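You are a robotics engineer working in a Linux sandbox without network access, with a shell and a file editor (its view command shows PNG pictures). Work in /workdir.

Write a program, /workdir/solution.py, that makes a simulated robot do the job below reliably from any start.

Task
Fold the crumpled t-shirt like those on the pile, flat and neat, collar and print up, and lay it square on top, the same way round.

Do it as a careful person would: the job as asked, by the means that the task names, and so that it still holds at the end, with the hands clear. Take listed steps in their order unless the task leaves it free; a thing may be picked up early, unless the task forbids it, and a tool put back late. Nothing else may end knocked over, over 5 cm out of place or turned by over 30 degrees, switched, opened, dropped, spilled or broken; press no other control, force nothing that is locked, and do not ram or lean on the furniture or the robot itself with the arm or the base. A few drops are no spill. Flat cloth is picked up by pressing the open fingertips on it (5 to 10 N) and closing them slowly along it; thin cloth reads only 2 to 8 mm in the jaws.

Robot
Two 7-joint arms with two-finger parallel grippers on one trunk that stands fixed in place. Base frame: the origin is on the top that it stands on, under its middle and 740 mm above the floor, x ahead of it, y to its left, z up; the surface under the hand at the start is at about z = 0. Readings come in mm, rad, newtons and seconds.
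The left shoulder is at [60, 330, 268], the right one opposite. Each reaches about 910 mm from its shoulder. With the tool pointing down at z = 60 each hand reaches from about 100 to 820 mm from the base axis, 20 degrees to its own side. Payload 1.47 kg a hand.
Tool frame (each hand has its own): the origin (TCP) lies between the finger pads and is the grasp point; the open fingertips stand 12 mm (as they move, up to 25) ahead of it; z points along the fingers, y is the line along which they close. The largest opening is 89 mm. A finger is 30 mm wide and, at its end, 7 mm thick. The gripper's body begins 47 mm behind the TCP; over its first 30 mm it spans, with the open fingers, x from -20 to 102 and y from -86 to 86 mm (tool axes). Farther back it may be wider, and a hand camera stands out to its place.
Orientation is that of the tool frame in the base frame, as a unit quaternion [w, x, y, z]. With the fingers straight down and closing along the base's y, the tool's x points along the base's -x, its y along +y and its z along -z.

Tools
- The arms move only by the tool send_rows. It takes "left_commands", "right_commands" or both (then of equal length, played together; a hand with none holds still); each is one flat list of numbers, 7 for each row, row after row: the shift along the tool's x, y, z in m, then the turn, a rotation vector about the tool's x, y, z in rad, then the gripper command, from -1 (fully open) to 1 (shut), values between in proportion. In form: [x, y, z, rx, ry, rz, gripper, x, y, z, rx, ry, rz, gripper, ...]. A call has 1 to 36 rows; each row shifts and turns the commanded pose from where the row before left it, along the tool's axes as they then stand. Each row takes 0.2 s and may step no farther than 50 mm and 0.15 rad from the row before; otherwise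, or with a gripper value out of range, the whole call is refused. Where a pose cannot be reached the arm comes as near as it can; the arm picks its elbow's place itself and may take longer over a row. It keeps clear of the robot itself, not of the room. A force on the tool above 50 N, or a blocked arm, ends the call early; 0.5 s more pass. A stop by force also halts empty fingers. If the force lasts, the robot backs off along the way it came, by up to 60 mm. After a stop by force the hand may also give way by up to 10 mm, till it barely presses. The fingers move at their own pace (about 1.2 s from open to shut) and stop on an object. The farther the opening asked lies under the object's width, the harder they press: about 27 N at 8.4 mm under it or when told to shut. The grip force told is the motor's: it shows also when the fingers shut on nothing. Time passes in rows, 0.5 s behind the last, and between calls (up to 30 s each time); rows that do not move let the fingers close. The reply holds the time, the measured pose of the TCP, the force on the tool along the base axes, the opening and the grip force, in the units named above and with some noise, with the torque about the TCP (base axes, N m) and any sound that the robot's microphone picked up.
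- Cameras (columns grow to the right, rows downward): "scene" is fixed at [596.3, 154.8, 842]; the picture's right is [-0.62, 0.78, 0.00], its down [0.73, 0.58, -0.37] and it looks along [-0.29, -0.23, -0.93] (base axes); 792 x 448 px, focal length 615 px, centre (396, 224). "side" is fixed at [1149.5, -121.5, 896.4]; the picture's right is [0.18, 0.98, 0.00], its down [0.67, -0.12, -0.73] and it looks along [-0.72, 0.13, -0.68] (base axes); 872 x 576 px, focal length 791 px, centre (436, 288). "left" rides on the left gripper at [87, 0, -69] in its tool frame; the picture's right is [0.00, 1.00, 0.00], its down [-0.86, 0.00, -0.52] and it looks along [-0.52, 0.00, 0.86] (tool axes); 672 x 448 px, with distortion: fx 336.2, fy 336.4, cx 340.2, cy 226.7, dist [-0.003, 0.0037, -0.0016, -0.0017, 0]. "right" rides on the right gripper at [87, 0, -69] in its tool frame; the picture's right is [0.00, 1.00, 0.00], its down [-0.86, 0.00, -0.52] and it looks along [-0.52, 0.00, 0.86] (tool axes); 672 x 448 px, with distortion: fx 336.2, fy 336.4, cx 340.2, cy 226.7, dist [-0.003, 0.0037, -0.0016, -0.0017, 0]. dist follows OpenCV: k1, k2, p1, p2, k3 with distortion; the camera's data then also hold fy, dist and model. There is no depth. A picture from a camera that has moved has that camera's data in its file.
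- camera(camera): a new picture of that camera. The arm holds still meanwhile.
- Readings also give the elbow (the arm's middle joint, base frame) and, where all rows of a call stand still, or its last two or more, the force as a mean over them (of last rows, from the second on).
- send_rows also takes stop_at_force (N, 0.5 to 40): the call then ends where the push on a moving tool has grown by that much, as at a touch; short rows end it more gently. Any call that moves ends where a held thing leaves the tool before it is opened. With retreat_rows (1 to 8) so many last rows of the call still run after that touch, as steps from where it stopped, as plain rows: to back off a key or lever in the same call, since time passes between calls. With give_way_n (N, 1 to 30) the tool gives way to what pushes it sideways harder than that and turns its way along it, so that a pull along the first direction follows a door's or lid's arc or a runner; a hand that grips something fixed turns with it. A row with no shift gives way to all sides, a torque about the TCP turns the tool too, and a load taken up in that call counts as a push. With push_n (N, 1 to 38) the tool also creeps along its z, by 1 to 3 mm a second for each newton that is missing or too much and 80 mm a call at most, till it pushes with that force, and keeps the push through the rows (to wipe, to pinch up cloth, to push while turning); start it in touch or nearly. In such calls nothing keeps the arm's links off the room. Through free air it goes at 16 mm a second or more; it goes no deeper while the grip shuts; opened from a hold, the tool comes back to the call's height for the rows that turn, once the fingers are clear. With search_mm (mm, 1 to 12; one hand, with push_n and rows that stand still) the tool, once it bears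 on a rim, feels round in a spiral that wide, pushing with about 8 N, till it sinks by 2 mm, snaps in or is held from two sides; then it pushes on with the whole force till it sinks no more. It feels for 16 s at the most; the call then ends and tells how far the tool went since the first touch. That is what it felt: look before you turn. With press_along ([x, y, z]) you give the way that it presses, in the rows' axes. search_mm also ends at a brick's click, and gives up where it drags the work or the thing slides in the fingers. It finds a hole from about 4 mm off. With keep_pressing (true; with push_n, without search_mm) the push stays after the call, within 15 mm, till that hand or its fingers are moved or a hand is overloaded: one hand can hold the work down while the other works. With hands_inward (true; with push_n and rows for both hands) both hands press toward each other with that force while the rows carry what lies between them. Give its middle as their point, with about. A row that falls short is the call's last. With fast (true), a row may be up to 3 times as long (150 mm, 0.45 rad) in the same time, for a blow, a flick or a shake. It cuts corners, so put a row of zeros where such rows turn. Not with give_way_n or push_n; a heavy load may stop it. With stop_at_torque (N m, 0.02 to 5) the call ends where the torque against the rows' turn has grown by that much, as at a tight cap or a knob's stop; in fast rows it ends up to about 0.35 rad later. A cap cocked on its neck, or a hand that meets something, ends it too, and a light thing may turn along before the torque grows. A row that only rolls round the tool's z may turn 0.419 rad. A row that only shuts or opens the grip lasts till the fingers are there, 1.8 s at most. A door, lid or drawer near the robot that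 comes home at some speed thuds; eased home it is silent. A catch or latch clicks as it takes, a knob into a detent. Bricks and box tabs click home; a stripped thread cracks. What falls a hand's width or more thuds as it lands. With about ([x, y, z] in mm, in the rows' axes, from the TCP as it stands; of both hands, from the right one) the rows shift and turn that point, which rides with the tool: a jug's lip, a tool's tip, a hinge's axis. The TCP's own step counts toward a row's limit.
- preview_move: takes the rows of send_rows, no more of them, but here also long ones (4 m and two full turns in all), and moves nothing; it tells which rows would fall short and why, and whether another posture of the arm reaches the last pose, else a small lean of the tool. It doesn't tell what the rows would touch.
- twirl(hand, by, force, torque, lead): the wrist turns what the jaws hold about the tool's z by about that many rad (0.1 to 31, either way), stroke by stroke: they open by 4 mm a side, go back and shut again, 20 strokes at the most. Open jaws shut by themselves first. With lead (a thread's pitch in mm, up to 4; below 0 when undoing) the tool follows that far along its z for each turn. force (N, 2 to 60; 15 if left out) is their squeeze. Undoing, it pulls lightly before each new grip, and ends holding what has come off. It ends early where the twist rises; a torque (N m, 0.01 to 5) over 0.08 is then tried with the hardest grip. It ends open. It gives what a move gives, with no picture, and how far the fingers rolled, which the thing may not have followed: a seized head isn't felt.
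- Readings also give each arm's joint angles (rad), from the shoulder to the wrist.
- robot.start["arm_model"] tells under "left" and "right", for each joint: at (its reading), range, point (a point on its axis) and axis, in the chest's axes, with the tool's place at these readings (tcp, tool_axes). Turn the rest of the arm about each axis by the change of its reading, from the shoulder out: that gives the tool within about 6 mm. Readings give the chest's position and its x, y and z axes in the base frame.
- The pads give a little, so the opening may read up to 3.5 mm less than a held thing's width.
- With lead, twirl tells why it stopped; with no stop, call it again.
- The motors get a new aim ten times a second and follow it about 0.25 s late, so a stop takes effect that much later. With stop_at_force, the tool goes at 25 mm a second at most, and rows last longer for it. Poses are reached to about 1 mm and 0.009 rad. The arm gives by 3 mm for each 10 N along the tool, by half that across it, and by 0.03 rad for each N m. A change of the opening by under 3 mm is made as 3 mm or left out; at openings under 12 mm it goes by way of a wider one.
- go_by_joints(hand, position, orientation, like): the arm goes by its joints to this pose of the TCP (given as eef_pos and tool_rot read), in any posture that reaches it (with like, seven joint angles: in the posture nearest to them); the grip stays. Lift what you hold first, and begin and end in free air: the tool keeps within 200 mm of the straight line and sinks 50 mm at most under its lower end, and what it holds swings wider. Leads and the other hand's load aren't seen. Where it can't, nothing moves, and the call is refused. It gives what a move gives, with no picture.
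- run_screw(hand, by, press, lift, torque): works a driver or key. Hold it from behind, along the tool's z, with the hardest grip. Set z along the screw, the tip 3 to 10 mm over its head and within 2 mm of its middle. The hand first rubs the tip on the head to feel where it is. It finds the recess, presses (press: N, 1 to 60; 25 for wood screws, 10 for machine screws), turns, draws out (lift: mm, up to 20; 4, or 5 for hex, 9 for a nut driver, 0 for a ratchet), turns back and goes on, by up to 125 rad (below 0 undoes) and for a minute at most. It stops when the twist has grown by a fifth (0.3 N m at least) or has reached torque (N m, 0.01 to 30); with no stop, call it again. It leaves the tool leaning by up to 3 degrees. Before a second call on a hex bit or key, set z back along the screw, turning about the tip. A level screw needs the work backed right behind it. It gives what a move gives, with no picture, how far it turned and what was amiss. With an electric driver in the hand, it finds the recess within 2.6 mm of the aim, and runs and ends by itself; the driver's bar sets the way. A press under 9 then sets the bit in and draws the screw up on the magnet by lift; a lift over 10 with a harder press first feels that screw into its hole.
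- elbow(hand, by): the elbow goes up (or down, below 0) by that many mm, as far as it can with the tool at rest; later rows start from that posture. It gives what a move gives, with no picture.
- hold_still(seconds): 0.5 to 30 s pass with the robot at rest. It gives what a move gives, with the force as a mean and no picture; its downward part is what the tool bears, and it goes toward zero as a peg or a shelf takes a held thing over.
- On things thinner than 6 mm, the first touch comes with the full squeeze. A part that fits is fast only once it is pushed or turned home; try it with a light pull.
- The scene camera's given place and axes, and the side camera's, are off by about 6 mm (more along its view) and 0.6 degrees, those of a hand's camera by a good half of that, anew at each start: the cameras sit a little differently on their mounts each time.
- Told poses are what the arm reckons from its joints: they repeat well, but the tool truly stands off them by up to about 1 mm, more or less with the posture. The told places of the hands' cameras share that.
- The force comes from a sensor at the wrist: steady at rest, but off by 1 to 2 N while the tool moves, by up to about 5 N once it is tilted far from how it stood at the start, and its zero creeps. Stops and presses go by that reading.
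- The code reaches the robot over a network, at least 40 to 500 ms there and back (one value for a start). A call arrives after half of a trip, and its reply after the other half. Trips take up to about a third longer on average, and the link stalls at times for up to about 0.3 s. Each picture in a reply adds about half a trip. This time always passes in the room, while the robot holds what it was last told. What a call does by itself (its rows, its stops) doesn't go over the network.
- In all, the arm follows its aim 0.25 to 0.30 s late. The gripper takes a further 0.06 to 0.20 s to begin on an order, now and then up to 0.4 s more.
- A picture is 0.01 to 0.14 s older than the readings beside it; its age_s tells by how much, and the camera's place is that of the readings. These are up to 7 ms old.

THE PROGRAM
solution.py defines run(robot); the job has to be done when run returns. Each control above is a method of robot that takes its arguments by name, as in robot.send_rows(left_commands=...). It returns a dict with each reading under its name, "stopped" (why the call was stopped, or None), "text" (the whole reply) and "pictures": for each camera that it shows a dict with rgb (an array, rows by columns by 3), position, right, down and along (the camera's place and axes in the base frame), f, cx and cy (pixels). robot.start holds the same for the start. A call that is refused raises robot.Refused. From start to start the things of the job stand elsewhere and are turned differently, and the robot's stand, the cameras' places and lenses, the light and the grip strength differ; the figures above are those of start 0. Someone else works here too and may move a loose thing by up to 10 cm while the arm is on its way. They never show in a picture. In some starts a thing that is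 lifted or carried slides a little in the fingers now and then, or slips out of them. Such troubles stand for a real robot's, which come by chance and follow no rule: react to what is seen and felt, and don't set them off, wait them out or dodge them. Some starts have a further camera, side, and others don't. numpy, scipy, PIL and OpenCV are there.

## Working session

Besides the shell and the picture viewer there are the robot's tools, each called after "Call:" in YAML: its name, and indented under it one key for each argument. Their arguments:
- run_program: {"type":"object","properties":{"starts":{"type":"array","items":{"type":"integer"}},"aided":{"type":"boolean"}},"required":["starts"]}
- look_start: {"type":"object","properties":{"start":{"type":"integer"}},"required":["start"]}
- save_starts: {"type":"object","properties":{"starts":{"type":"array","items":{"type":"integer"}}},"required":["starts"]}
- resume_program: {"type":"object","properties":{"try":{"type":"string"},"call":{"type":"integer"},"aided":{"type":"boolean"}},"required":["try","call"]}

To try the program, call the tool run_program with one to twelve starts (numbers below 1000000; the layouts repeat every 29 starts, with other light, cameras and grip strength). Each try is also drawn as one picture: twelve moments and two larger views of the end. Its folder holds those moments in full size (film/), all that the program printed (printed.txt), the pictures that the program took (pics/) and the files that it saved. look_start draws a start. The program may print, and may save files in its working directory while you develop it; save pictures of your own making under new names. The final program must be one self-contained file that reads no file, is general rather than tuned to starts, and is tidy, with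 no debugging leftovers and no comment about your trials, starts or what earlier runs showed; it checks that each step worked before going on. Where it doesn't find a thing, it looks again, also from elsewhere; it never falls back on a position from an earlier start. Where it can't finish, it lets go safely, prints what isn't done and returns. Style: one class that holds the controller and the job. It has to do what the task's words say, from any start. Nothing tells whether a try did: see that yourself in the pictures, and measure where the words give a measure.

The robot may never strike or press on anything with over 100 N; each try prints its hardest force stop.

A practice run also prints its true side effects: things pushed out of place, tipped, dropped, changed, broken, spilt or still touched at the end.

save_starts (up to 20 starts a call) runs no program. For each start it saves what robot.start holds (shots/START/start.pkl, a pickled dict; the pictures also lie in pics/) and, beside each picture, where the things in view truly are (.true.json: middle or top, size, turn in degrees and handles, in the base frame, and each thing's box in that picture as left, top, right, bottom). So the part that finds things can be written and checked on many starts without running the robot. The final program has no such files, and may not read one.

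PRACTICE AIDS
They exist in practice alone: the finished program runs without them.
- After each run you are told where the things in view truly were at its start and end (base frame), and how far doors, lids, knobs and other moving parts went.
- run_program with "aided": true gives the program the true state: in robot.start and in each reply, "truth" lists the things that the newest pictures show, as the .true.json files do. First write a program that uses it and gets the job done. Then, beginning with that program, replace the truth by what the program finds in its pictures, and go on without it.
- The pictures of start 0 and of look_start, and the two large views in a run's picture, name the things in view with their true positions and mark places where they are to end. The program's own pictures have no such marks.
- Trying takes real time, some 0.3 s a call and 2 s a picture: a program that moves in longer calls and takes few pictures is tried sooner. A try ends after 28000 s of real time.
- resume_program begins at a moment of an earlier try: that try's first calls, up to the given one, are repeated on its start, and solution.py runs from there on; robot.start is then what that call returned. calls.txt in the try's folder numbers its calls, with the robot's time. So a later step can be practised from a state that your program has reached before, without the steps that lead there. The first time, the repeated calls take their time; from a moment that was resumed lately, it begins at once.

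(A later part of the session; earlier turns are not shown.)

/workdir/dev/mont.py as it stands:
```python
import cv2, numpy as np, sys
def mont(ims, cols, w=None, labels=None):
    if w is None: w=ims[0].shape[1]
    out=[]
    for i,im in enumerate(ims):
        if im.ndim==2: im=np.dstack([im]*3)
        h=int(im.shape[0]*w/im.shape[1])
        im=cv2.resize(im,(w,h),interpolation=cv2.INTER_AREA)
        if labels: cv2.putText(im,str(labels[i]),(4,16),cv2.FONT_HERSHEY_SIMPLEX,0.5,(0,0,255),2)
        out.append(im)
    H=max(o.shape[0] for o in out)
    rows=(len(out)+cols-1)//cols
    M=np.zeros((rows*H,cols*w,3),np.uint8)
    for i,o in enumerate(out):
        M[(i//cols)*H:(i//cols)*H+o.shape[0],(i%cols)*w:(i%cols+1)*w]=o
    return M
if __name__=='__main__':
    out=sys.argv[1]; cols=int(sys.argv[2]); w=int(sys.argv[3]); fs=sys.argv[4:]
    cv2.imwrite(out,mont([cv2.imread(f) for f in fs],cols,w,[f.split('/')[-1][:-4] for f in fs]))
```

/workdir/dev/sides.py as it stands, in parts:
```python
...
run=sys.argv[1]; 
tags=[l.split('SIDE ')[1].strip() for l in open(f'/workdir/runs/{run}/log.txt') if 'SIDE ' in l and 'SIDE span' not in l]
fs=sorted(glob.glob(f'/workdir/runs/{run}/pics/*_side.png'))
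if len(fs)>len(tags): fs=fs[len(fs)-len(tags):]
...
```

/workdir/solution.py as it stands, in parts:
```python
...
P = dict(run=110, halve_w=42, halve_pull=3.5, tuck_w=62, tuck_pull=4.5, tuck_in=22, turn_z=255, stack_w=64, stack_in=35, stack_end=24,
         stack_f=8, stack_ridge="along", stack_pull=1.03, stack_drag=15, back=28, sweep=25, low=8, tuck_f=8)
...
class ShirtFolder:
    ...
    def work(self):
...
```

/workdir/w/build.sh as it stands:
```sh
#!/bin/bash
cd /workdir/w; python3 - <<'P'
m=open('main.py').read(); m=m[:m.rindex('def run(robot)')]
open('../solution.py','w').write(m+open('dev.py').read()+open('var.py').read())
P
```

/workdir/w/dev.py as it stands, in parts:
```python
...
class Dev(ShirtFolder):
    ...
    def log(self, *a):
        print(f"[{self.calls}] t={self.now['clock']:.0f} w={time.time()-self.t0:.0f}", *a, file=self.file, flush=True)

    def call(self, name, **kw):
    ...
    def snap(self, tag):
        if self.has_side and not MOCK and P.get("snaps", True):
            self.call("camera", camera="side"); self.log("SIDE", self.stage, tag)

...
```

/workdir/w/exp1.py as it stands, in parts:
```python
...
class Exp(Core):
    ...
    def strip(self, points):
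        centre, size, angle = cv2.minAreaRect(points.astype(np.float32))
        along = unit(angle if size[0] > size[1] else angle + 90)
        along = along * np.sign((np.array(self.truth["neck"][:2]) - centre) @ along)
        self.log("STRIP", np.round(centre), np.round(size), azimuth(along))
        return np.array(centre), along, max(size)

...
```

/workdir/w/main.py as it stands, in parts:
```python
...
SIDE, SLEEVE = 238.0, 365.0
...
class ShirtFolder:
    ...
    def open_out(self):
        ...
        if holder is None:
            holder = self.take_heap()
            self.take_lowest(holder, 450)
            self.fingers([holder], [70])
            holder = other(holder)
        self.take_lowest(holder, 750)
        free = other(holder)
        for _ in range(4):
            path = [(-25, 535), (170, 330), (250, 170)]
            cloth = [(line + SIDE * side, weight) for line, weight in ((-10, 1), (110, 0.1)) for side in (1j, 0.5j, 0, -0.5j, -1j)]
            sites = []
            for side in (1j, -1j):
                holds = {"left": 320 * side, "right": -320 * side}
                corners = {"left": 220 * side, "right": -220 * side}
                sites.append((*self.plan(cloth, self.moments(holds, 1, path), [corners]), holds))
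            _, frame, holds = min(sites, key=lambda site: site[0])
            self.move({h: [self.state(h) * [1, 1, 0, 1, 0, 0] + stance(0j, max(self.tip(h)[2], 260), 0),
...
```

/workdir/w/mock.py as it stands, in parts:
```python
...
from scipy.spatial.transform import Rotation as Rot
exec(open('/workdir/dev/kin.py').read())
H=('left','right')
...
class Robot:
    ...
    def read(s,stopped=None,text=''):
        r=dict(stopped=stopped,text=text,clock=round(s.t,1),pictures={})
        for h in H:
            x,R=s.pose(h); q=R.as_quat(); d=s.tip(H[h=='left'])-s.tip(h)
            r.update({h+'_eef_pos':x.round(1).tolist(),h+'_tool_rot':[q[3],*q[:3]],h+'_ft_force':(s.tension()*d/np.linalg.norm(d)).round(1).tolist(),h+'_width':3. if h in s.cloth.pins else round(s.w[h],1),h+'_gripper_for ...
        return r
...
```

```bash
cd /workdir/w; head -c 600 ../runs/010_start29/printed.txt; python3 - <<'E'
s=open('dev.py').read()
s=s.replace('''            self.call("camera", camera="side"); self.log("SIDE", self.stage, tag)''','''            try: self.call("camera", camera="side"); self.log("SIDE", self.stage, tag)
            except RuntimeError: self.has_side = False''')
open('dev.py','w').write(s)
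E
cat > var.py <<'E'

VARIANTS = {218: dict(stack_ridge="across"), 663: dict(stack_in=22, stack_w=76, tuck_w=76, stack_end=30),
            557: dict(stack_ridge="across", stack_in=45, stack_w=80, tuck_w=70), 647: dict(stack_in=50, back=15),
            593: dict(stack_w=80, stack_end=32), 573: dict(stack_ridge="across", stack_in=38, stack_w=70),
            414: dict(stack_end=40, stack_w=86, tuck_w=76), 586: dict(sweep=0)}
P["limit"] = 255
PATIENCE = 80
MAIN = lambda x: x.work()
E
./build.sh; (python3 mock.py ../solution.py 13 > a.txt 2>&1 & python3 mock.py ../solution.py 21 > b.txt 2>&1; wait); cat a.txt b.txt | cut -c1-400
```

```text
Traceback (most recent call last):
  File "solution.py", line 673, in run
    reach = 143 * abs(np.sin(np.radians(x.yaw))) + 186 * abs(np.cos(np.radians(x.yaw)))
                                        ^^^^^
AttributeError: 'Exp' object has no attribute 'yaw'
variant {'stack_ridge': 'across'}
Starting over: the hem doesn't come to lie flat
clock 131.6 stage recover None
== 13 t=132 u -1040..-450 v -118..329 short []
variant {'stack_ridge': 'across', 'stack_in': 38, 'stack_w': 70}
Starting over: the hem doesn't come to lie flat
clock 119.4 stage recover None
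== 21 t=119 u -338..235 v -227..201 short []
```

```bash
cd /workdir; python3 dev/mont.py /tmp/a.png 4 480 w/mock/13/v*.jpg w/mock/21/v*.jpg; for n in 13 21; do grep -h -v "^\[.*\] t=.* w=[0-9]*      " w/mock/$n/log.txt | cut -c1-150 | grep -v PLAN| head -60; done; grep -c . runs/010_start29/log.txt; grep -i "side" runs/010_start29/log.txt | head -3 | cut -c1-300
```

```text
[0] t=0 w=0 variant 218 {'run': 110, 'halve_w': 42, 'halve_pull': 3.5, 'tuck_w': 62, 'tuck_pull': 4.5, 'tuck_in': 22, 'turn_z': 255, 'stack_w': 64, 's
[0] t=0 w=0 ===== survey
[4] t=6 w=1    PRINTS [[(454, 468), '165.9deg']]
[4] t=6 w=1    FIND_PILE False
[8] t=12 w=1    PRINTS []
[8] t=12 w=1    FIND_PILE False
[12] t=19 w=2    PRINTS [[(454, 467), '166.0deg']]
[12] t=19 w=2    FIND_PILE True
[12] t=19 w=3 ===== open_out
[18] t=32 w=4 PINCH {'r': (347, -75)} [np.float64(145.7)] {}
[25] t=51 w=7 PINCH {'l': (279, 10)} [np.float64(-80.9)] {}
[29] t=61 w=8    STRETCH 710.0
[35] t=69 w=9    BORDER [np.float64(1.4), '-0.4deg', np.float64(1.6)]
[35] t=69 w=9    BORDER [np.float64(33.8), '-4.3deg', np.float64(1.7)]
[35] t=69 w=9    FIND_HEM None
[35] t=69 w=9 PINCH {'l': (475, -302)} [np.float64(-6.8)] {}
[39] t=79 w=10    STRETCH 510.9
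[45] t=88 w=11    BORDER [np.float64(137.6), '-44.3deg', np.float64(53.6)]
[45] t=88 w=11    BORDER [np.float64(118.0), '-11.3deg', np.float64(33.9)]
[45] t=88 w=11    FIND_HEM None
[45] t=88 w=11 PINCH {'r': (564, -236)} [np.float64(-158.3)] {}
[47] t=93 w=11 GAP 7
[49] t=98 w=11    STRETCH 610.2
[55] t=106 w=12    BORDER [np.float64(9.0), '7.9deg', np.float64(30.0)]
[55] t=106 w=12    BORDER [np.float64(101.3), '24.2deg', np.float64(48.0)]
[55] t=106 w=12    FIND_HEM None
[55] t=106 w=12 PINCH {'l': (426, 17)} [np.float64(4.9)] {}
[59] t=117 w=13    STRETCH 710.1
[65] t=126 w=14    BORDER [np.float64(1.6), '-0.4deg', np.float64(2.9)]
[65] t=126 w=14    BORDER [np.float64(83.0), '0.1deg', np.float64(15.2)]
[65] t=126 w=14    FIND_HEM None
[65] t=126 w=14 PINCH {'r': (371, -175)} [np.float64(-162.1)] {}
[67] t=131 w=14 FAILED the hem doesn't come to lie flat
[67] t=131 w=14 ===== recover
[0] t=0 w=0 variant 573 {'run': 110, 'halve_w': 42, 'halve_pull': 3.5, 'tuck_w': 62, 'tuck_pull': 4.5, 'tuck_in': 22, 'turn_z': 255, 'stack_w': 70, 's
[0] t=0 w=0 ===== survey
[4] t=6 w=1    PRINTS [[(641, 173), '144.0deg']]
[4] t=6 w=1    FIND_PILE True
[4] t=6 w=2 ===== open_out
[10] t=19 w=3 PINCH {'r': (367, -48)} [np.float64(143.0)] {}
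[17] t=39 w=5 PINCH {'l': (211, -2)} [np.float64(-65.2)] {}
[21] t=49 w=6    STRETCH 759.8
[27] t=57 w=7    BORDER [np.float64(13.1), '1.6deg', np.float64(37.9)]
[27] t=57 w=7    BORDER [np.float64(110.5), '-9.5deg', np.float64(35.0)]
[27] t=57 w=7    FIND_HEM None
[27] t=57 w=7 PINCH {'l': (443, -114)} [np.float64(5.9)] {}
[31] t=67 w=7    STRETCH 560.3
[37] t=76 w=8    BORDER [np.float64(178.1), '11.6deg', np.float64(5.3)]
[37] t=76 w=8    BORDER [np.float64(98.3), '-1.9deg', np.float64(34.4)]
[37] t=76 w=8    FIND_HEM None
[37] t=76 w=8 PINCH {'r': (299, 5)} [np.float64(3.1)] {}
[41] t=86 w=9    STRETCH 510.4
[47] t=94 w=10    BORDER [np.float64(167.9), '-21.3deg', np.float64(100.1)]
[47] t=94 w=10    BORDER [np.float64(114.3), '23.3deg', np.float64(9.2)]
[47] t=94 w=10    FIND_HEM None
[47] t=94 w=10 PINCH {'l': (277, 226)} [np.float64(6.0)] {}
[51] t=105 w=11    STRETCH 660.2
[57] t=113 w=12    BORDER [np.float64(62.0), '-15.5deg', np.float64(44.1)]
[57] t=113 w=12    BORDER [np.float64(108.1), '-11.4deg', np.float64(38.5)]
[57] t=113 w=12    FIND_HEM None
[57] t=113 w=12 PINCH {'r': (349, 130)} [np.float64(-8.9)] {}
[59] t=119 w=13 FAILED the hem doesn't come to lie flat
[59] t=119 w=13 ===== recover
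6
[0] t=0 w=0 variant {'beside': False, 'hand': 'right', 'way': 'T', 'w': 42, 'lean': 15, 'first': -1, 'f': 7, 'edge': False, 'drag': 40, 'in': 18}
```

View /tmp/a.png

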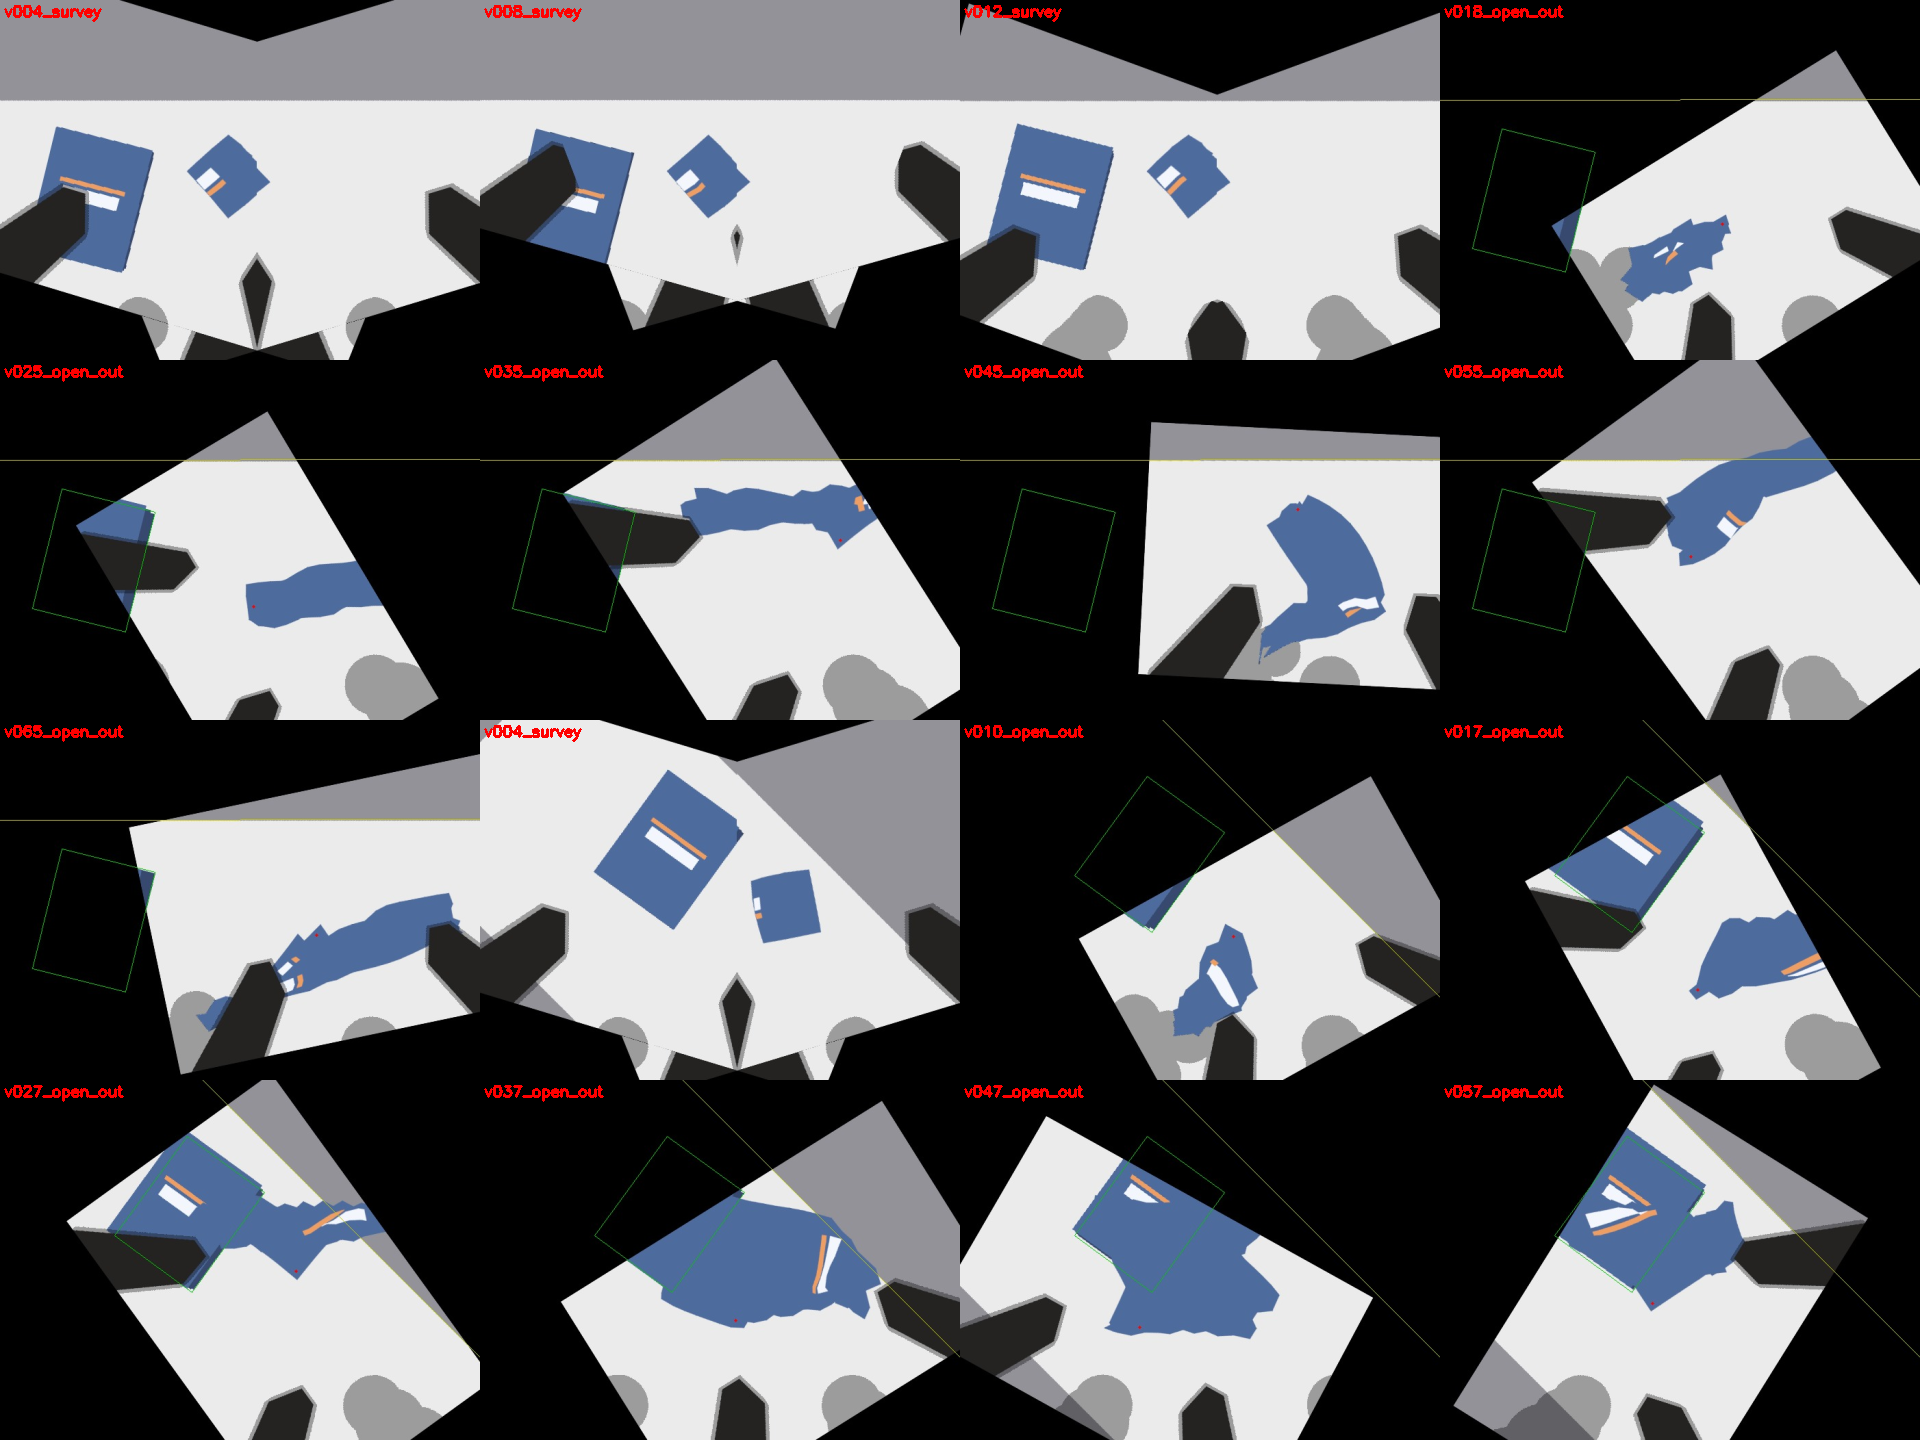

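```bash
cd /workdir/w; sed -i 's/path = \[(-25, 535), (170, 330), (250, 170)\]/path = [(-25, 535), (190, 320), (300, 160)]/' main.py; ./build.sh; python3 mock.py ../solution.py 0 | cut -c1-300
```

```text
variant {}
clock 183.2 stage inspect [np.float64(-133.7), 189.0, np.float64(101.3), np.float64(130.1)]
== 0 t=184 u -205..145 v -190..172 short []
```

Call:
run_program:
  starts: [0,13,17,23,25,2,14,21,24,5,6,7]
  aided: true

```text
start 0: the program ran to its end; ended at 90 s after 30 calls; force stops 0; side effects: wj tee is still touched; picture: runs/012_start0/film.png
truly, at the start (base frame, mm): blue work t-shirt middle [550.0, 38.0, 37.0], its own corners (two of the hem, then the upper outer ends) [[642.0, 92.0, 2.0], [561.0, 6.0, 2.0], [657.0, -63.0, 1.0], [590.0, 100.0, 1.0]], the middle of its top edge [458.0, -79.0, 2.0], 14% lying open; folded blue t-shirt middle [494.0, 420.0, 29.0], turned 92.0 degrees
truly, at the end (base frame, mm): blue work t-shirt middle [777.0, -445.0, -220.0], its own corners (two of the hem, then the upper outer ends) [[839.0, -495.0, -601.0], [760.0, -482.0, -377.0], [737.0, -448.0, 155.0], [746.0, -390.0, -475.0]], the middle of its top edge [854.0, -426.0, -131.0], 6% lying open
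variant {}
Starting over: the shirt is not in sight
clock 90.1 stage recover None

start 13: the program ran to its end; ended at 82 s after 67 calls; force stops 0; side effects: wj tee is still touched; picture: runs/012_start13/film.png
truly, at the start (base frame, mm): blue work t-shirt middle [485.0, 84.0, 37.0], its own corners (two of the hem, then the upper outer ends) [[562.0, 159.0, 2.0], [503.0, 56.0, 2.0], [613.0, 13.0, 1.0], [509.0, 155.0, 1.0]], the middle of its top edge [424.0, -51.0, 2.0], 14% lying open; folded blue t-shirt middle [416.0, 470.0, 29.0], turned 78.0 degrees; folded blue t-shirt middle [414.0, 477.0, 9.0], turned 76.0 degrees
truly, at the end (base frame, mm): blue work t-shirt middle [479.0, -160.0, 519.0], its own corners (two of the hem, then the upper outer ends) [[582.0, -142.0, 403.0], [498.0, -173.0, 486.0], [547.0, -204.0, 352.0], [477.0, -84.0, 325.0]], the middle of its top edge [399.0, -229.0, 375.0], 9% lying open
variant {'stack_ridge': 'across'}
Starting over: a hand fell short of its goal
Starting over: a hand fell short of its goal
Starting over: a hand fell short of its goal
Starting over: a hand fell short of its goal
Starting over: a hand fell short of its goal
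clock 82.2 stage recover None

start 17: the program ran to its end; ended at 81 s after 30 calls; force stops 0; side effects: wj tee is still touched; picture: runs/012_start17/film.png
truly, at the start (base frame, mm): blue work t-shirt middle [554.0, 35.0, 37.0], its own corners (two of the hem, then the upper outer ends) [[628.0, 112.0, 2.0], [573.0, 6.0, 2.0], [684.0, -33.0, 1.0], [575.0, 106.0, 1.0]], the middle of its top edge [497.0, -103.0, 2.0], 14% lying open; folded blue t-shirt middle [497.0, 332.0, 29.0], turned 97.0 degrees; folded blue t-shirt middle [492.0, 332.0, 9.0], turned 94.0 degrees
truly, at the end (base frame, mm): blue work t-shirt middle [778.0, -419.0, -192.0], its own corners (two of the hem, then the upper outer ends) [[843.0, -388.0, -567.0], [712.0, -465.0, -341.0], [739.0, -426.0, 161.0], [736.0, -407.0, -445.0]], the middle of its top edge [764.0, -350.0, -109.0], 6% lying open
variant {'stack_in': 22, 'stack_w': 76, 'tuck_w': 76, 'stack_end': 30}
Starting over: the shirt is not in sight
clock 81.0 stage recover None

start 23: the program ran to its end; ended at 135 s after 48 calls; force stops 0; side effects: wj tee is still touched; picture: runs/012_start23/film.png
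truly, at the start (base frame, mm): blue work t-shirt middle [535.0, -49.0, 37.0], its own corners (two of the hem, then the upper outer ends) [[628.0, 4.0, 2.0], [546.0, -82.0, 2.0], [642.0, -150.0, 1.0], [575.0, 13.0, 1.0]], the middle of its top edge [443.0, -166.0, 2.0], 14% lying open; folded blue t-shirt middle [482.0, 412.0, 29.0], turned 79.0 degrees; folded blue t-shirt middle [479.0, 420.0, 9.0], turned 77.0 degrees
truly, at the end (base frame, mm): blue work t-shirt middle [420.0, -328.0, 43.0], its own corners (two of the hem, then the upper outer ends) [[474.0, -183.0, 34.0], [589.0, -494.0, 308.0], [369.0, -625.0, 8.0], [272.0, -16.0, 11.0]], the middle of its top edge [284.0, -313.0, 4.0], 44% lying open
variant {'stack_ridge': 'across', 'stack_in': 45, 'stack_w': 80, 'tuck_w': 70}
Starting over: the cloth left the left hand
clock 134.5 stage recover None

start 25: the program ran to its end; ended at 87 s after 30 calls; force stops 0; side effects: wj tee is still touched; picture: runs/012_start25/film.png
truly, at the start (base frame, mm): blue work t-shirt middle [546.0, -119.0, 37.0], its own corners (two of the hem, then the upper outer ends) [[650.0, -96.0, 2.0], [546.0, -153.0, 2.0], [617.0, -247.0, 1.0], [603.0, -71.0, 1.0]], the middle of its top edge [423.0, -201.0, 2.0], 14% lying open; folded blue t-shirt middle [497.0, 311.0, 29.0], turned 83.0 degrees; folded blue t-shirt middle [493.0, 323.0, 9.0], turned 81.0 degrees
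truly, at the end (base frame, mm): blue work t-shirt middle [764.0, -492.0, -240.0], its own corners (two of the hem, then the upper outer ends) [[803.0, -574.0, -607.0], [796.0, -496.0, -370.0], [708.0, -492.0, 158.0], [811.0, -468.0, -520.0]], the middle of its top edge [759.0, -367.0, -170.0], 7% lying open
variant {'stack_in': 50, 'back': 15}
Starting over: the shirt is not in sight
clock 86.8 stage recover None

start 2: the program ran to its end; ended at 198 s after 65 calls; force stops 0; side effects: wj tee is still touched; picture: runs/012_start2/film.png
truly, at the start (base frame, mm): blue work t-shirt middle [558.0, -30.0, 37.0], its own corners (two of the hem, then the upper outer ends) [[636.0, -102.0, 2.0], [530.0, -49.0, 2.0], [493.0, -161.0, 1.0], [629.0, -49.0, 1.0]], the middle of its top edge [419.0, 24.0, 2.0], 14% lying open; folded blue t-shirt middle [717.0, 341.0, 29.0], turned 56.0 degrees
truly, at the end (base frame, mm): blue work t-shirt middle [589.0, 159.0, 35.0], its own corners (two of the hem, then the upper outer ends) [[738.0, -32.0, 17.0], [494.0, -87.0, 17.0], [454.0, 137.0, 10.0], [683.0, 382.0, 162.0]], the middle of its top edge [538.0, 273.0, 2.0], 41% lying open; folded blue t-shirt middle [717.0, 341.0, 29.0], turned 56.0 degrees
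variant {}
Starting over: the hem doesn't come to lie flat
clock 197.4 stage recover None

start 14: the program ran to its end; ended at 230 s after 74 calls; force stops 0; side effects: wj tee is still touched; picture: runs/012_start14/film.png
truly, at the start (base frame, mm): blue work t-shirt middle [474.0, -108.0, 37.0], its own corners (two of the hem, then the upper outer ends) [[559.0, -172.0, 2.0], [448.0, -130.0, 2.0], [423.0, -245.0, 1.0], [547.0, -121.0, 1.0]], the middle of its top edge [331.0, -68.0, 2.0], 14% lying open; folded blue t-shirt middle [665.0, 308.0, 29.0], turned 44.0 degrees; folded blue t-shirt middle [668.0, 319.0, 9.0], turned 42.0 degrees
truly, at the end (base frame, mm): blue work t-shirt middle [564.0, 197.0, 33.0], its own corners (two of the hem, then the upper outer ends) [[552.0, 29.0, 6.0], [630.0, 26.0, 2.0], [491.0, 220.0, 1.0], [604.0, 429.0, 147.0]], the middle of its top edge [461.0, 398.0, 2.0], 47% lying open; folded blue t-shirt middle [667.0, 310.0, 29.0], turned 45.0 degrees; folded blue t-shirt middle [669.0, 320.0, 9.0], turned 42.0 degrees
variant {'stack_w': 80, 'stack_end': 32}
Starting over: the cloth left the left hand
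Starting over: the hem doesn't come to lie flat
clock 230.4 stage recover None

start 21: the program ran to its end; ended at 210 s after 65 calls; force stops 0; side effects: wj tee is still touched; picture: runs/012_start21/film.png
truly, at the start (base frame, mm): blue work t-shirt middle [458.0, -142.0, 37.0], its own corners (two of the hem, then the upper outer ends) [[560.0, -173.0, 2.0], [441.0, -171.0, 2.0], [457.0, -288.0, 1.0], [531.0, -128.0, 1.0]], the middle of its top edge [310.0, -153.0, 2.0], 14% lying open; folded blue t-shirt middle [610.0, 194.0, 29.0], turned 57.0 degrees; folded blue t-shirt middle [608.0, 197.0, 9.0], turned 54.0 degrees
truly, at the end (base frame, mm): blue work t-shirt middle [566.0, 211.0, 53.0], its own corners (two of the hem, then the upper outer ends) [[596.0, 379.0, 44.0], [467.0, 495.0, 7.0], [368.0, 45.0, 3.0], [573.0, 106.0, 58.0]], the middle of its top edge [612.0, -19.0, 11.0], 38% lying open; folded blue t-shirt middle [610.0, 194.0, 29.0], turned 57.0 degrees
variant {'stack_ridge': 'across', 'stack_in': 38, 'stack_w': 70}
Starting over: the hem doesn't come to lie flat
clock 209.6 stage recover None

start 24: the program ran to its end; ended at 195 s after 65 calls; force stops 0; side effects: wj tee is still touched; picture: runs/012_start24/film.png
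truly, at the start (base frame, mm): blue work t-shirt middle [490.0, -72.0, 37.0], its own corners (two of the hem, then the upper outer ends) [[595.0, -92.0, 2.0], [477.0, -103.0, 2.0], [504.0, -218.0, 1.0], [562.0, -51.0, 1.0]], the middle of its top edge [344.0, -99.0, 2.0], 14% lying open; folded blue t-shirt middle [625.0, 213.0, 29.0], turned 47.0 degrees; folded blue t-shirt middle [626.0, 220.0, 9.0], turned 45.0 degrees
truly, at the end (base frame, mm): blue work t-shirt middle [554.0, 222.0, 44.0], its own corners (two of the hem, then the upper outer ends) [[472.0, 438.0, 2.0], [530.0, 403.0, 37.0], [595.0, 13.0, 17.0], [332.0, 192.0, 1.0]], the middle of its top edge [546.0, -40.0, 2.0], 43% lying open; folded blue t-shirt middle [625.0, 213.0, 29.0], turned 48.0 degrees
variant {'stack_end': 40, 'stack_w': 86, 'tuck_w': 76}
Starting over: the hem doesn't come to lie flat
clock 194.9 stage recover None

start 5: the program ran to its end; ended at 175 s after 65 calls; force stops 0; side effects: wj tee is still touched; picture: runs/012_start5/film.png
truly, at the start (base frame, mm): blue work t-shirt middle [479.0, -3.0, 37.0], its own corners (two of the hem, then the upper outer ends) [[580.0, -39.0, 2.0], [462.0, -31.0, 2.0], [471.0, -149.0, 1.0], [553.0, 7.0, 1.0]], the middle of its top edge [331.0, -6.0, 2.0], 15% lying open; folded blue t-shirt middle [603.0, 247.0, 29.0], turned 42.0 degrees
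truly, at the end (base frame, mm): blue work t-shirt middle [574.0, 121.0, 47.0], its own corners (two of the hem, then the upper outer ends) [[390.0, 257.0, 27.0], [372.0, -42.0, 4.0], [570.0, -99.0, 5.0], [614.0, 362.0, 157.0]], the middle of its top edge [592.0, 65.0, 62.0], 44% lying open; folded blue t-shirt middle [603.0, 246.0, 29.0], turned 42.0 degrees; folded blue t-shirt middle [608.0, 259.0, 9.0], turned 39.0 degrees
variant {'sweep': 0}
Starting over: the hem doesn't come to lie flat
clock 175.2 stage recover None

start 6: the program ran to its end; ended at 180 s after 65 calls; force stops 0; side effects: wj tee is still touched; picture: runs/012_start6/film.png
truly, at the start (base frame, mm): blue work t-shirt middle [401.0, 161.0, 37.0], its own corners (two of the hem, then the upper outer ends) [[498.0, 116.0, 2.0], [381.0, 134.0, 2.0], [380.0, 16.0, 1.0], [475.0, 164.0, 1.0]], the middle of its top edge [253.0, 169.0, 2.0], 14% lying open; folded blue t-shirt middle [622.0, 315.0, 29.0], turned 41.0 degrees; folded blue t-shirt middle [628.0, 328.0, 9.0], turned 39.0 degrees
truly, at the end (base frame, mm): blue work t-shirt middle [592.0, 187.0, 49.0], its own corners (two of the hem, then the upper outer ends) [[541.0, 447.0, 41.0], [561.0, 506.0, 51.0], [494.0, 93.0, 6.0], [502.0, -26.0, 1.0]], the middle of its top edge [634.0, -32.0, 67.0], 26% lying open; folded blue t-shirt middle [622.0, 315.0, 29.0], turned 41.0 degrees
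variant {}
Starting over: the hem doesn't come to lie flat
clock 180.0 stage recover None

start 7: the program ran to its end; ended at 136 s after 45 calls; force stops 0; side effects: wj tee is still touched; picture: runs/012_start7/film.png
truly, at the start (base frame, mm): blue work t-shirt middle [309.0, 87.0, 37.0], its own corners (two of the hem, then the upper outer ends) [[385.0, 13.0, 2.0], [281.0, 69.0, 2.0], [240.0, -42.0, 1.0], [380.0, 66.0, 1.0]], the middle of its top edge [172.0, 145.0, 2.0], 14% lying open; folded blue t-shirt middle [573.0, 356.0, 29.0], turned 49.0 degrees; folded blue t-shirt middle [573.0, 362.0, 9.0], turned 46.0 degrees
truly, at the end (base frame, mm): blue work t-shirt middle [310.0, 459.0, 159.0], its own corners (two of the hem, then the upper outer ends) [[289.0, 255.0, 2.0], [411.0, 503.0, 5.0], [283.0, 470.0, 532.0], [224.0, 334.0, 1.0]], the middle of its top edge [307.0, 575.0, 192.0], 14% lying open
variant {}
Starting over: the cloth left the right hand
clock 135.7 stage recover None
```

```bash
cd /workdir; cat > dev/show.py <<'E'
import sys,re,glob,cv2,os
sys.path.insert(0,'/workdir/dev')
from mont import mont
# show.py out cols width kind(v|s|b) filter runs...
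out,cols,w,kind,flt=sys.argv[1],int(sys.argv[2]),int(sys.argv[3]),sys.argv[4],sys.argv[5]
ims=[];labs=[]
for run in sys.argv[6:]:
    d=f'/workdir/runs/{run}'; items=[]
    tags=[(int(l[1:l.index(']')]),l.split('SIDE ')[1].strip()) for l in open(d+'/log.txt') if ' SIDE ' in l]
    fs=sorted(glob.glob(d+'/pics/*_side.png'))[-len(tags):] if tags else []
    if kind in 'sb': items+=[(k,t,f) for (k,t),f in zip(tags,fs)]
    if kind in 'vb': items+=[(int(os.path.basename(f)[1:4]),'v '+os.path.basename(f)[5:-4],f) for f in glob.glob(d+'/v*.jpg')]
    for k,t,f in sorted(items):
        if re.search(flt,t):
            im=cv2.imread(f); ims.append(cv2.resize(im,(700,int(700*im.shape[0]/im.shape[1])))); labs.append(f"{run.split('start')[1]}:{k} {t}")
cv2.imwrite(out,mont(ims,cols,w,labs))
E
python3 dev/show.py /tmp/a.png 5 400 b . 012_start0 012_start5 012_start23; cut -c1-330 runs/012_start0/log.txt
```

```text
[0] t=0 w=0 variant 596 {'run': 110, 'halve_w': 42, 'halve_pull': 3.5, 'tuck_w': 62, 'tuck_pull': 4.5, 'tuck_in': 22, 'turn_z': 255, 'stack_w': 64, 'stack_in': 35, 'stack_end': 24, 'stack_f': 8, 'stack_ridge': 'along', 'stack_pull': 1.03, 'stack_drag': 15, 'back': 28, 'sweep': 25, 'low': 8, 'tuck_f': 8, 'limit': 255}
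[0] t=0 w=0 ===== survey
[1] t=4 w=2      go_b  |l [390, 230, 520, -17, 34, -10] w=88.8 F=[0.5, -0.5, -0.3] q=[0.3, -0.8, 0.0, 2.0, 0.0, 1.3, -0.0] |r [373, -122, 324, 180, 0, 0] w=88.8 F=[-0.1, 0.0, 0.0] q=[1.1, -0.4, -0.4, 2.0, -0.1, 1.5, -2.4]
[2] t=8 w=6      go_b  |l [390, 230, 520, -17, 34, -10] w=88.8 F=[0.5, -0.5, -0.3] q=[0.3, -0.8, 0.0, 2.0, 0.0, 1.3, -0.0] |r [390, -230, 520, 17, 34, 10] w=88.8 F=[-0.1, 0.0, 0.2] q=[0.3, -0.8, 0.0, 2.0, 0.0, 1.3, -0.0]
[3] t=8 w=8    truth [[642, 92, 2], [561, 6, 2], [657, -63, 1], [590, 100, 1]] [458, -79, 2] {'centre': [550.0, 38.0, 37.0], 'corners': [[459.0, 70.0, 57.0], [461.0, -89.0, 2.0], [644.0, -85.0, 1.0], [639.0, 165.0, 11.0]], 'top_z': 108.0, 'lies_open': 0.14}
[4] t=8 w=9    truth [[642, 92, 2], [561, 6, 2], [657, -63, 1], [590, 100, 1]] [458, -79, 2] {'centre': [550.0, 38.0, 37.0], 'corners': [[459.0, 70.0, 57.0], [461.0, -89.0, 2.0], [644.0, -85.0, 1.0], [639.0, 165.0, 11.0]], 'top_z': 108.0, 'lies_open': 0.14}
[4] t=8 w=9    PRINTS [[(537, 425), '-177.9deg']]
[4] t=8 w=9    FIND_PILE True
[4] t=8 w=10 ===== open_out
[5] t=13 w=20      send  |l [561, 26, 47, -31, 0, 0] w=57.9 F=[-0.2, -0.3, 1.3] q=[0.4, 0.6, 0.2, 1.7, -0.1, 0.8, 0.1] |r [378, -415, 469, -15, 30, -8] w=88.8 F=[0.1, 0.1, 0.0] q=[0.0, -0.9, -0.1, 2.2, -0.2, 1.3, 0.2]
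[6] t=15 w=79      send  |l [561, 28, 46, -31, 0, 0] w=8.8 F=[0.3, 0.2, 0.7] q=[0.4, 0.6, 0.2, 1.7, -0.1, 0.8, 0.1] |r [378, -415, 469, -15, 30, -8] w=88.8 F=[0.2, 0.1, 0.1] q=[0.0, -0.9, -0.1, 2.2, -0.2, 1.3, 0.2]
[6] t=15 w=79    PLAN [np.float64(0.2), [(468, -186), '48.0deg']]
[7] t=20 w=185      send  |l [443, -215, 501, -55, 20, -29] w=8.3 F=[0.4, -0.4, -1.7] q=[0.7, 0.3, 0.4, 1.1, -0.1, 1.2, 0.1] |r [378, -416, 470, -15, 30, -8] w=88.8 F=[0.1, 0.0, 0.2] q=[0.0, -0.9, -0.1, 2.2, -0.2, 1.3, 0.2]
[8] t=24 w=247      send  |l [698, 66, 160, -23, 5, -2] w=8.3 F=[0.0, 0.4, -1.1] q=[0.3, 0.8, 0.2, 1.1, -0.1, 1.2, 0.0] |r [379, -416, 470, -15, 30, -8] w=88.8 F=[-0.1, 0.1, 0.2] q=[0.0, -0.9, -0.1, 2.2, -0.2, 1.3, 0.2]
[9] t=26 w=282      send  |l [698, 66, 160, -23, 5, -2] w=8.3 F=[0.0, -0.2, -0.6] q=[0.3, 0.8, 0.2, 1.1, -0.1, 1.2, 0.0] |r [423, -173, 371, 23, 29, 13] w=88.8 F=[-0.1, -0.1, 0.0] q=[0.4, -0.7, 0.0, 2.4, 0.0, 0.9, -0.0]
[10] t=26 w=289    truth [[614, 4, 6], [579, 42, 6], [531, -157, 1], [570, 5, 1]] [495, -85, 24] {'centre': [616.0, 32.0, 53.0], 'corners': [[455.0, -55.0, 16.0], [527.0, -179.0, 5.0], [766.0, 46.0, 124.0], [665.0, 131.0, 46.0]], 'top_z': 197.0, 'lies_open': 0.17}
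[10] t=26 w=289 PINCH {'r': (532, -158)} [np.float64(71.1)] {}
[11] t=30 w=339      send  |l [697, 65, 160, -23, 5, -2] w=8.3 F=[-0.1, -0.2, -0.5] q=[0.3, 0.8, 0.2, 1.1, -0.1, 1.2, 0.0] |r [532, -158, 16, 71, 0, 0] w=41.6 F=[-0.3, 0.0, -0.1] q=[0.4, 0.4, -0.1, 2.1, 0.1, 0.6, -0.9]
[12] t=39 w=519      send  |l [697, 65, 160, -23, 5, -2] w=8.3 F=[0.0, -0.2, -0.5] q=[0.3, 0.8, 0.2, 1.1, -0.1, 1.2, 0.0] |r [534, -157, 3, 71, 0, 0] w=8.8 F=[0.5, 0.4, 6.1] q=[0.4, 0.4, -0.1, 2.1, 0.1, 0.6, -0.9]
[13] t=41 w=557      send  |l [698, 65, 161, -23, 5, -2] w=69.6 F=[0.0, -0.2, 0.1] q=[0.3, 0.8, 0.2, 1.1, -0.1, 1.2, 0.0] |r [534, -157, 3, 71, 0, 0] w=8.8 F=[0.5, 0.4, 6.0] q=[0.4, 0.4, -0.1, 2.1, 0.1, 0.6, -0.9]
[13] t=41 w=557    PLAN [np.float64(0.1), [(618, -48), '-176.0deg']]
[14] t=48 w=667      send  |l [378, 415, 471, 15, 30, 8] w=69.6 F=[-0.2, -0.5, -0.4] q=[0.0, -0.9, -0.1, 2.2, -0.2, 1.3, 0.2] |r [660, -42, 794, 26, 78, 37] w=5.1 F=[0.0, 0.0, -1.0] q=[0.5, 0.1, -0.0, 1.1, 0.0, 0.4, -0.0]
[15] t=52 w=716      send  |l [378, 415, 471, 15, 30, 8] w=69.6 F=[-0.2, -0.6, -0.4] q=[0.0, -0.9, -0.1, 2.2, -0.2, 1.3, 0.2] |r [279, -71, 459, 50, 0, 0] w=5.1 F=[-0.2, 0.1, -0.8] q=[0.8, -0.3, 0.1, 1.6, 0.0, 1.8, -0.0]
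[16] t=54 w=739      send  |l [327, 120, 369, -38, 32, -25] w=88.8 F=[0.3, -0.6, -0.4] q=[0.6, -1.1, 0.1, 2.7, 0.1, 0.9, -0.1] |r [281, -71, 459, 50, 0, 1] w=5.1 F=[-0.1, 0.1, -0.8] q=[0.8, -0.3, 0.1, 1.6, 0.0, 1.8, -0.0]
[17] t=54 w=744    truth [[679, -65, 3], [420, -9, 6], [276, -76, 455], [492, 38, 1]] [266, -80, 156] {'centre': [393.0, -47.0, 132.0], 'corners': [[336.0, 44.0, 120.0], [226.0, -91.0, 226.0], [664.0, -88.0, 2.0], [679.0, -65.0, 3.0]], 'top_z': 476.0, 'lies_open': 0.18}
[17] t=54 w=744 PINCH {'l': (666, -68)} [np.float64(176.4)] {}
[18] t=59 w=789      send  |l [664, -68, 17, -4, 10, -1] w=41.6 F=[0.1, -0.1, -0.3] q=[0.5, 1.0, 0.1, 1.1, -0.2, 0.9, 0.7] |r [280, -70, 459, 50, 0, 1] w=5.1 F=[0.0, 0.2, -0.8] q=[0.8, -0.3, 0.1, 1.6, 0.0, 1.8, -0.0]
[19] t=64 w=835      send  |l [667, -71, 5, -4, 10, -1] w=3.5 F=[-0.2, -1.3, 7.0] q=[0.5, 1.0, 0.1, 1.1, -0.2, 0.9, 0.7] |r [280, -70, 459, 50, 0, 1] w=5.1 F=[-0.1, 0.2, -0.8] q=[0.8, -0.3, 0.1, 1.6, 0.0, 1.8, -0.0]
[19] t=64 w=835    PLAN [np.float64(0.6), [(444, -72), '0.0deg']]
[19] t=64 w=835    PLAN [np.float64(1.5), [(546, -66), '-152.0deg']]
[20] t=68 w=890      send  |l [448, 158, 530, -24, 7, -3] w=3.5 F=[0.0, -0.9, -1.9] q=[0.2, -0.0, 0.2, 1.1, 0.0, 1.9, -0.0] |r [444, -303, 535, 4, 3, 0] w=5.1 F=[0.2, 0.4, -1.0] q=[0.4, -0.1, -0.3, 1.1, -0.0, 2.0, 0.0]
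[21] t=74 w=971      send  |l [448, 306, 532, -24, 2, 0] w=3.5 F=[0.1, -4.1, -0.9] q=[0.1, -0.0, -0.0, 1.1, 0.0, 2.1, -0.4] |r [442, -452, 530, 4, 4, -1] w=5.6 F=[-0.5, 4.2, -0.7] q=[0.2, -0.0, -0.5, 1.1, -0.0, 2.0, -0.4]
[21] t=74 w=971    STRETCH 757.8
[22] t=76 w=993      send  |l [419, 301, 535, -24, 0, 0] w=3.5 F=[0.4, -3.0, -0.7] q=[0.1, -0.1, 0.0, 1.1, -0.0, 2.1, -0.3] |r [419, -445, 536, 5, 2, -1] w=5.1 F=[-0.3, 3.2, -0.7] q=[0.2, -0.1, -0.5, 1.1, -0.0, 2.1, -0.4]
[23] t=76 w=997    truth [[423, 301, 530], [431, -6, 237], [413, -446, 531], [403, 28, 118]] [426, -312, 259] {'centre': [421.0, -98.0, 402.0], 'corners': [[387.0, 308.0, 549.0], [397.0, -446.0, 546.0], [460.0, -438.0, 532.0], [428.0, 298.0, 541.0]], 'top_z': 553.0, 'lies_open': 0.1}
[23] t=76 w=997 SIDE open_out hang
[24] t=80 w=1042      send  |l [745, 300, 162, -24, 4, 0] w=3.5 F=[0.3, -2.9, 0.0] q=[0.0, 0.8, -0.0, 1.1, 0.0, 1.2, -0.4] |r [744, -447, 161, 5, 6, -1] w=5.1 F=[-0.1, 2.9, 0.5] q=[0.1, 0.8, -0.4, 1.1, 0.3, 1.2, -0.4]
[25] t=82 w=1081      send  |l [744, 301, 160, -24, 4, 0] w=60.0 F=[0.3, -0.2, -0.1] q=[0.0, 0.8, -0.0, 1.1, 0.0, 1.2, -0.4] |r [743, -448, 159, 4, 6, -1] w=5.1 F=[-0.2, -0.3, -1.4] q=[0.1, 0.8, -0.4, 1.1, 0.3, 1.2, -0.4]
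[26] t=84 w=1100      send  |l [744, 302, 249, -24, 10, 0] w=60.0 F=[0.3, -0.3, -0.5] q=[0.0, 0.6, 0.0, 1.1, 0.0, 1.2, -0.4] |r [743, -448, 159, 4, 6, -1] w=5.1 F=[-0.2, -0.2, -1.6] q=[0.1, 0.8, -0.4, 1.1, 0.3, 1.2, -0.4]
[27] t=88 w=1137      send  |l [431, -6, 435, -42, 23, -21] w=88.8 F=[0.3, -0.5, -0.3] q=[0.3, -0.4, 0.3, 1.9, 0.2, 1.0, -0.1] |r [743, -447, 159, 4, 6, -1] w=5.1 F=[-0.1, 0.0, -1.5] q=[0.1, 0.8, -0.4, 1.1, 0.3, 1.2, -0.4]
[28] t=88 w=1141    truth [[844, -487, -602], [762, -481, -377], [737, -448, 155], [742, -390, -475]] [851, -423, -131] {'centre': [777.0, -444.0, -220.0], 'corners': [[729.0, -531.0, -449.0], [772.0, -539.0, -478.0], [879.0, -410.0, -56.0], [745.0, -363.0, -422.0]], 'top_z': 177.0, 'lies_open': 0.06}
[28] t=88 w=1142    BORDER [np.float64(1.0), '-0.0deg', np.float64(0.0)]
[28] t=88 w=1142    BORDER [np.float64(1.0), '-0.0deg', np.float64(0.0)]
[28] t=88 w=1142    FIND_HEM None
[28] t=88 w=1142 FAILED the shirt is not in sight
[29] t=88 w=1149    truth [[836, -499, -601], [758, -483, -376], [737, -448, 155], [749, -392, -475]] [855, -427, -131] {'centre': [777.0, -446.0, -220.0], 'corners': [[721.0, -530.0, -448.0], [834.0, -508.0, -592.0], [882.0, -415.0, -55.0], [753.0, -365.0, -423.0]], 'top_z': 177.0, 'lies_open': 0.06}
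[29] t=88 w=1149 SIDE open_out failed
[29] t=88 w=1149 ===== recover
[30] t=90 w=1159      send  |l [431, -6, 435, -42, 23, -21] w=88.8 F=[0.2, -0.6, -0.3] q=[0.3, -0.4, 0.3, 1.9, 0.2, 1.0, -0.1] |r [743, -447, 159, 4, 6, -1] w=5.1 F=[-0.1, 0.0, -1.4] q=[0.1, 0.8, -0.4, 1.1, 0.3, 1.2, -0.4]
```

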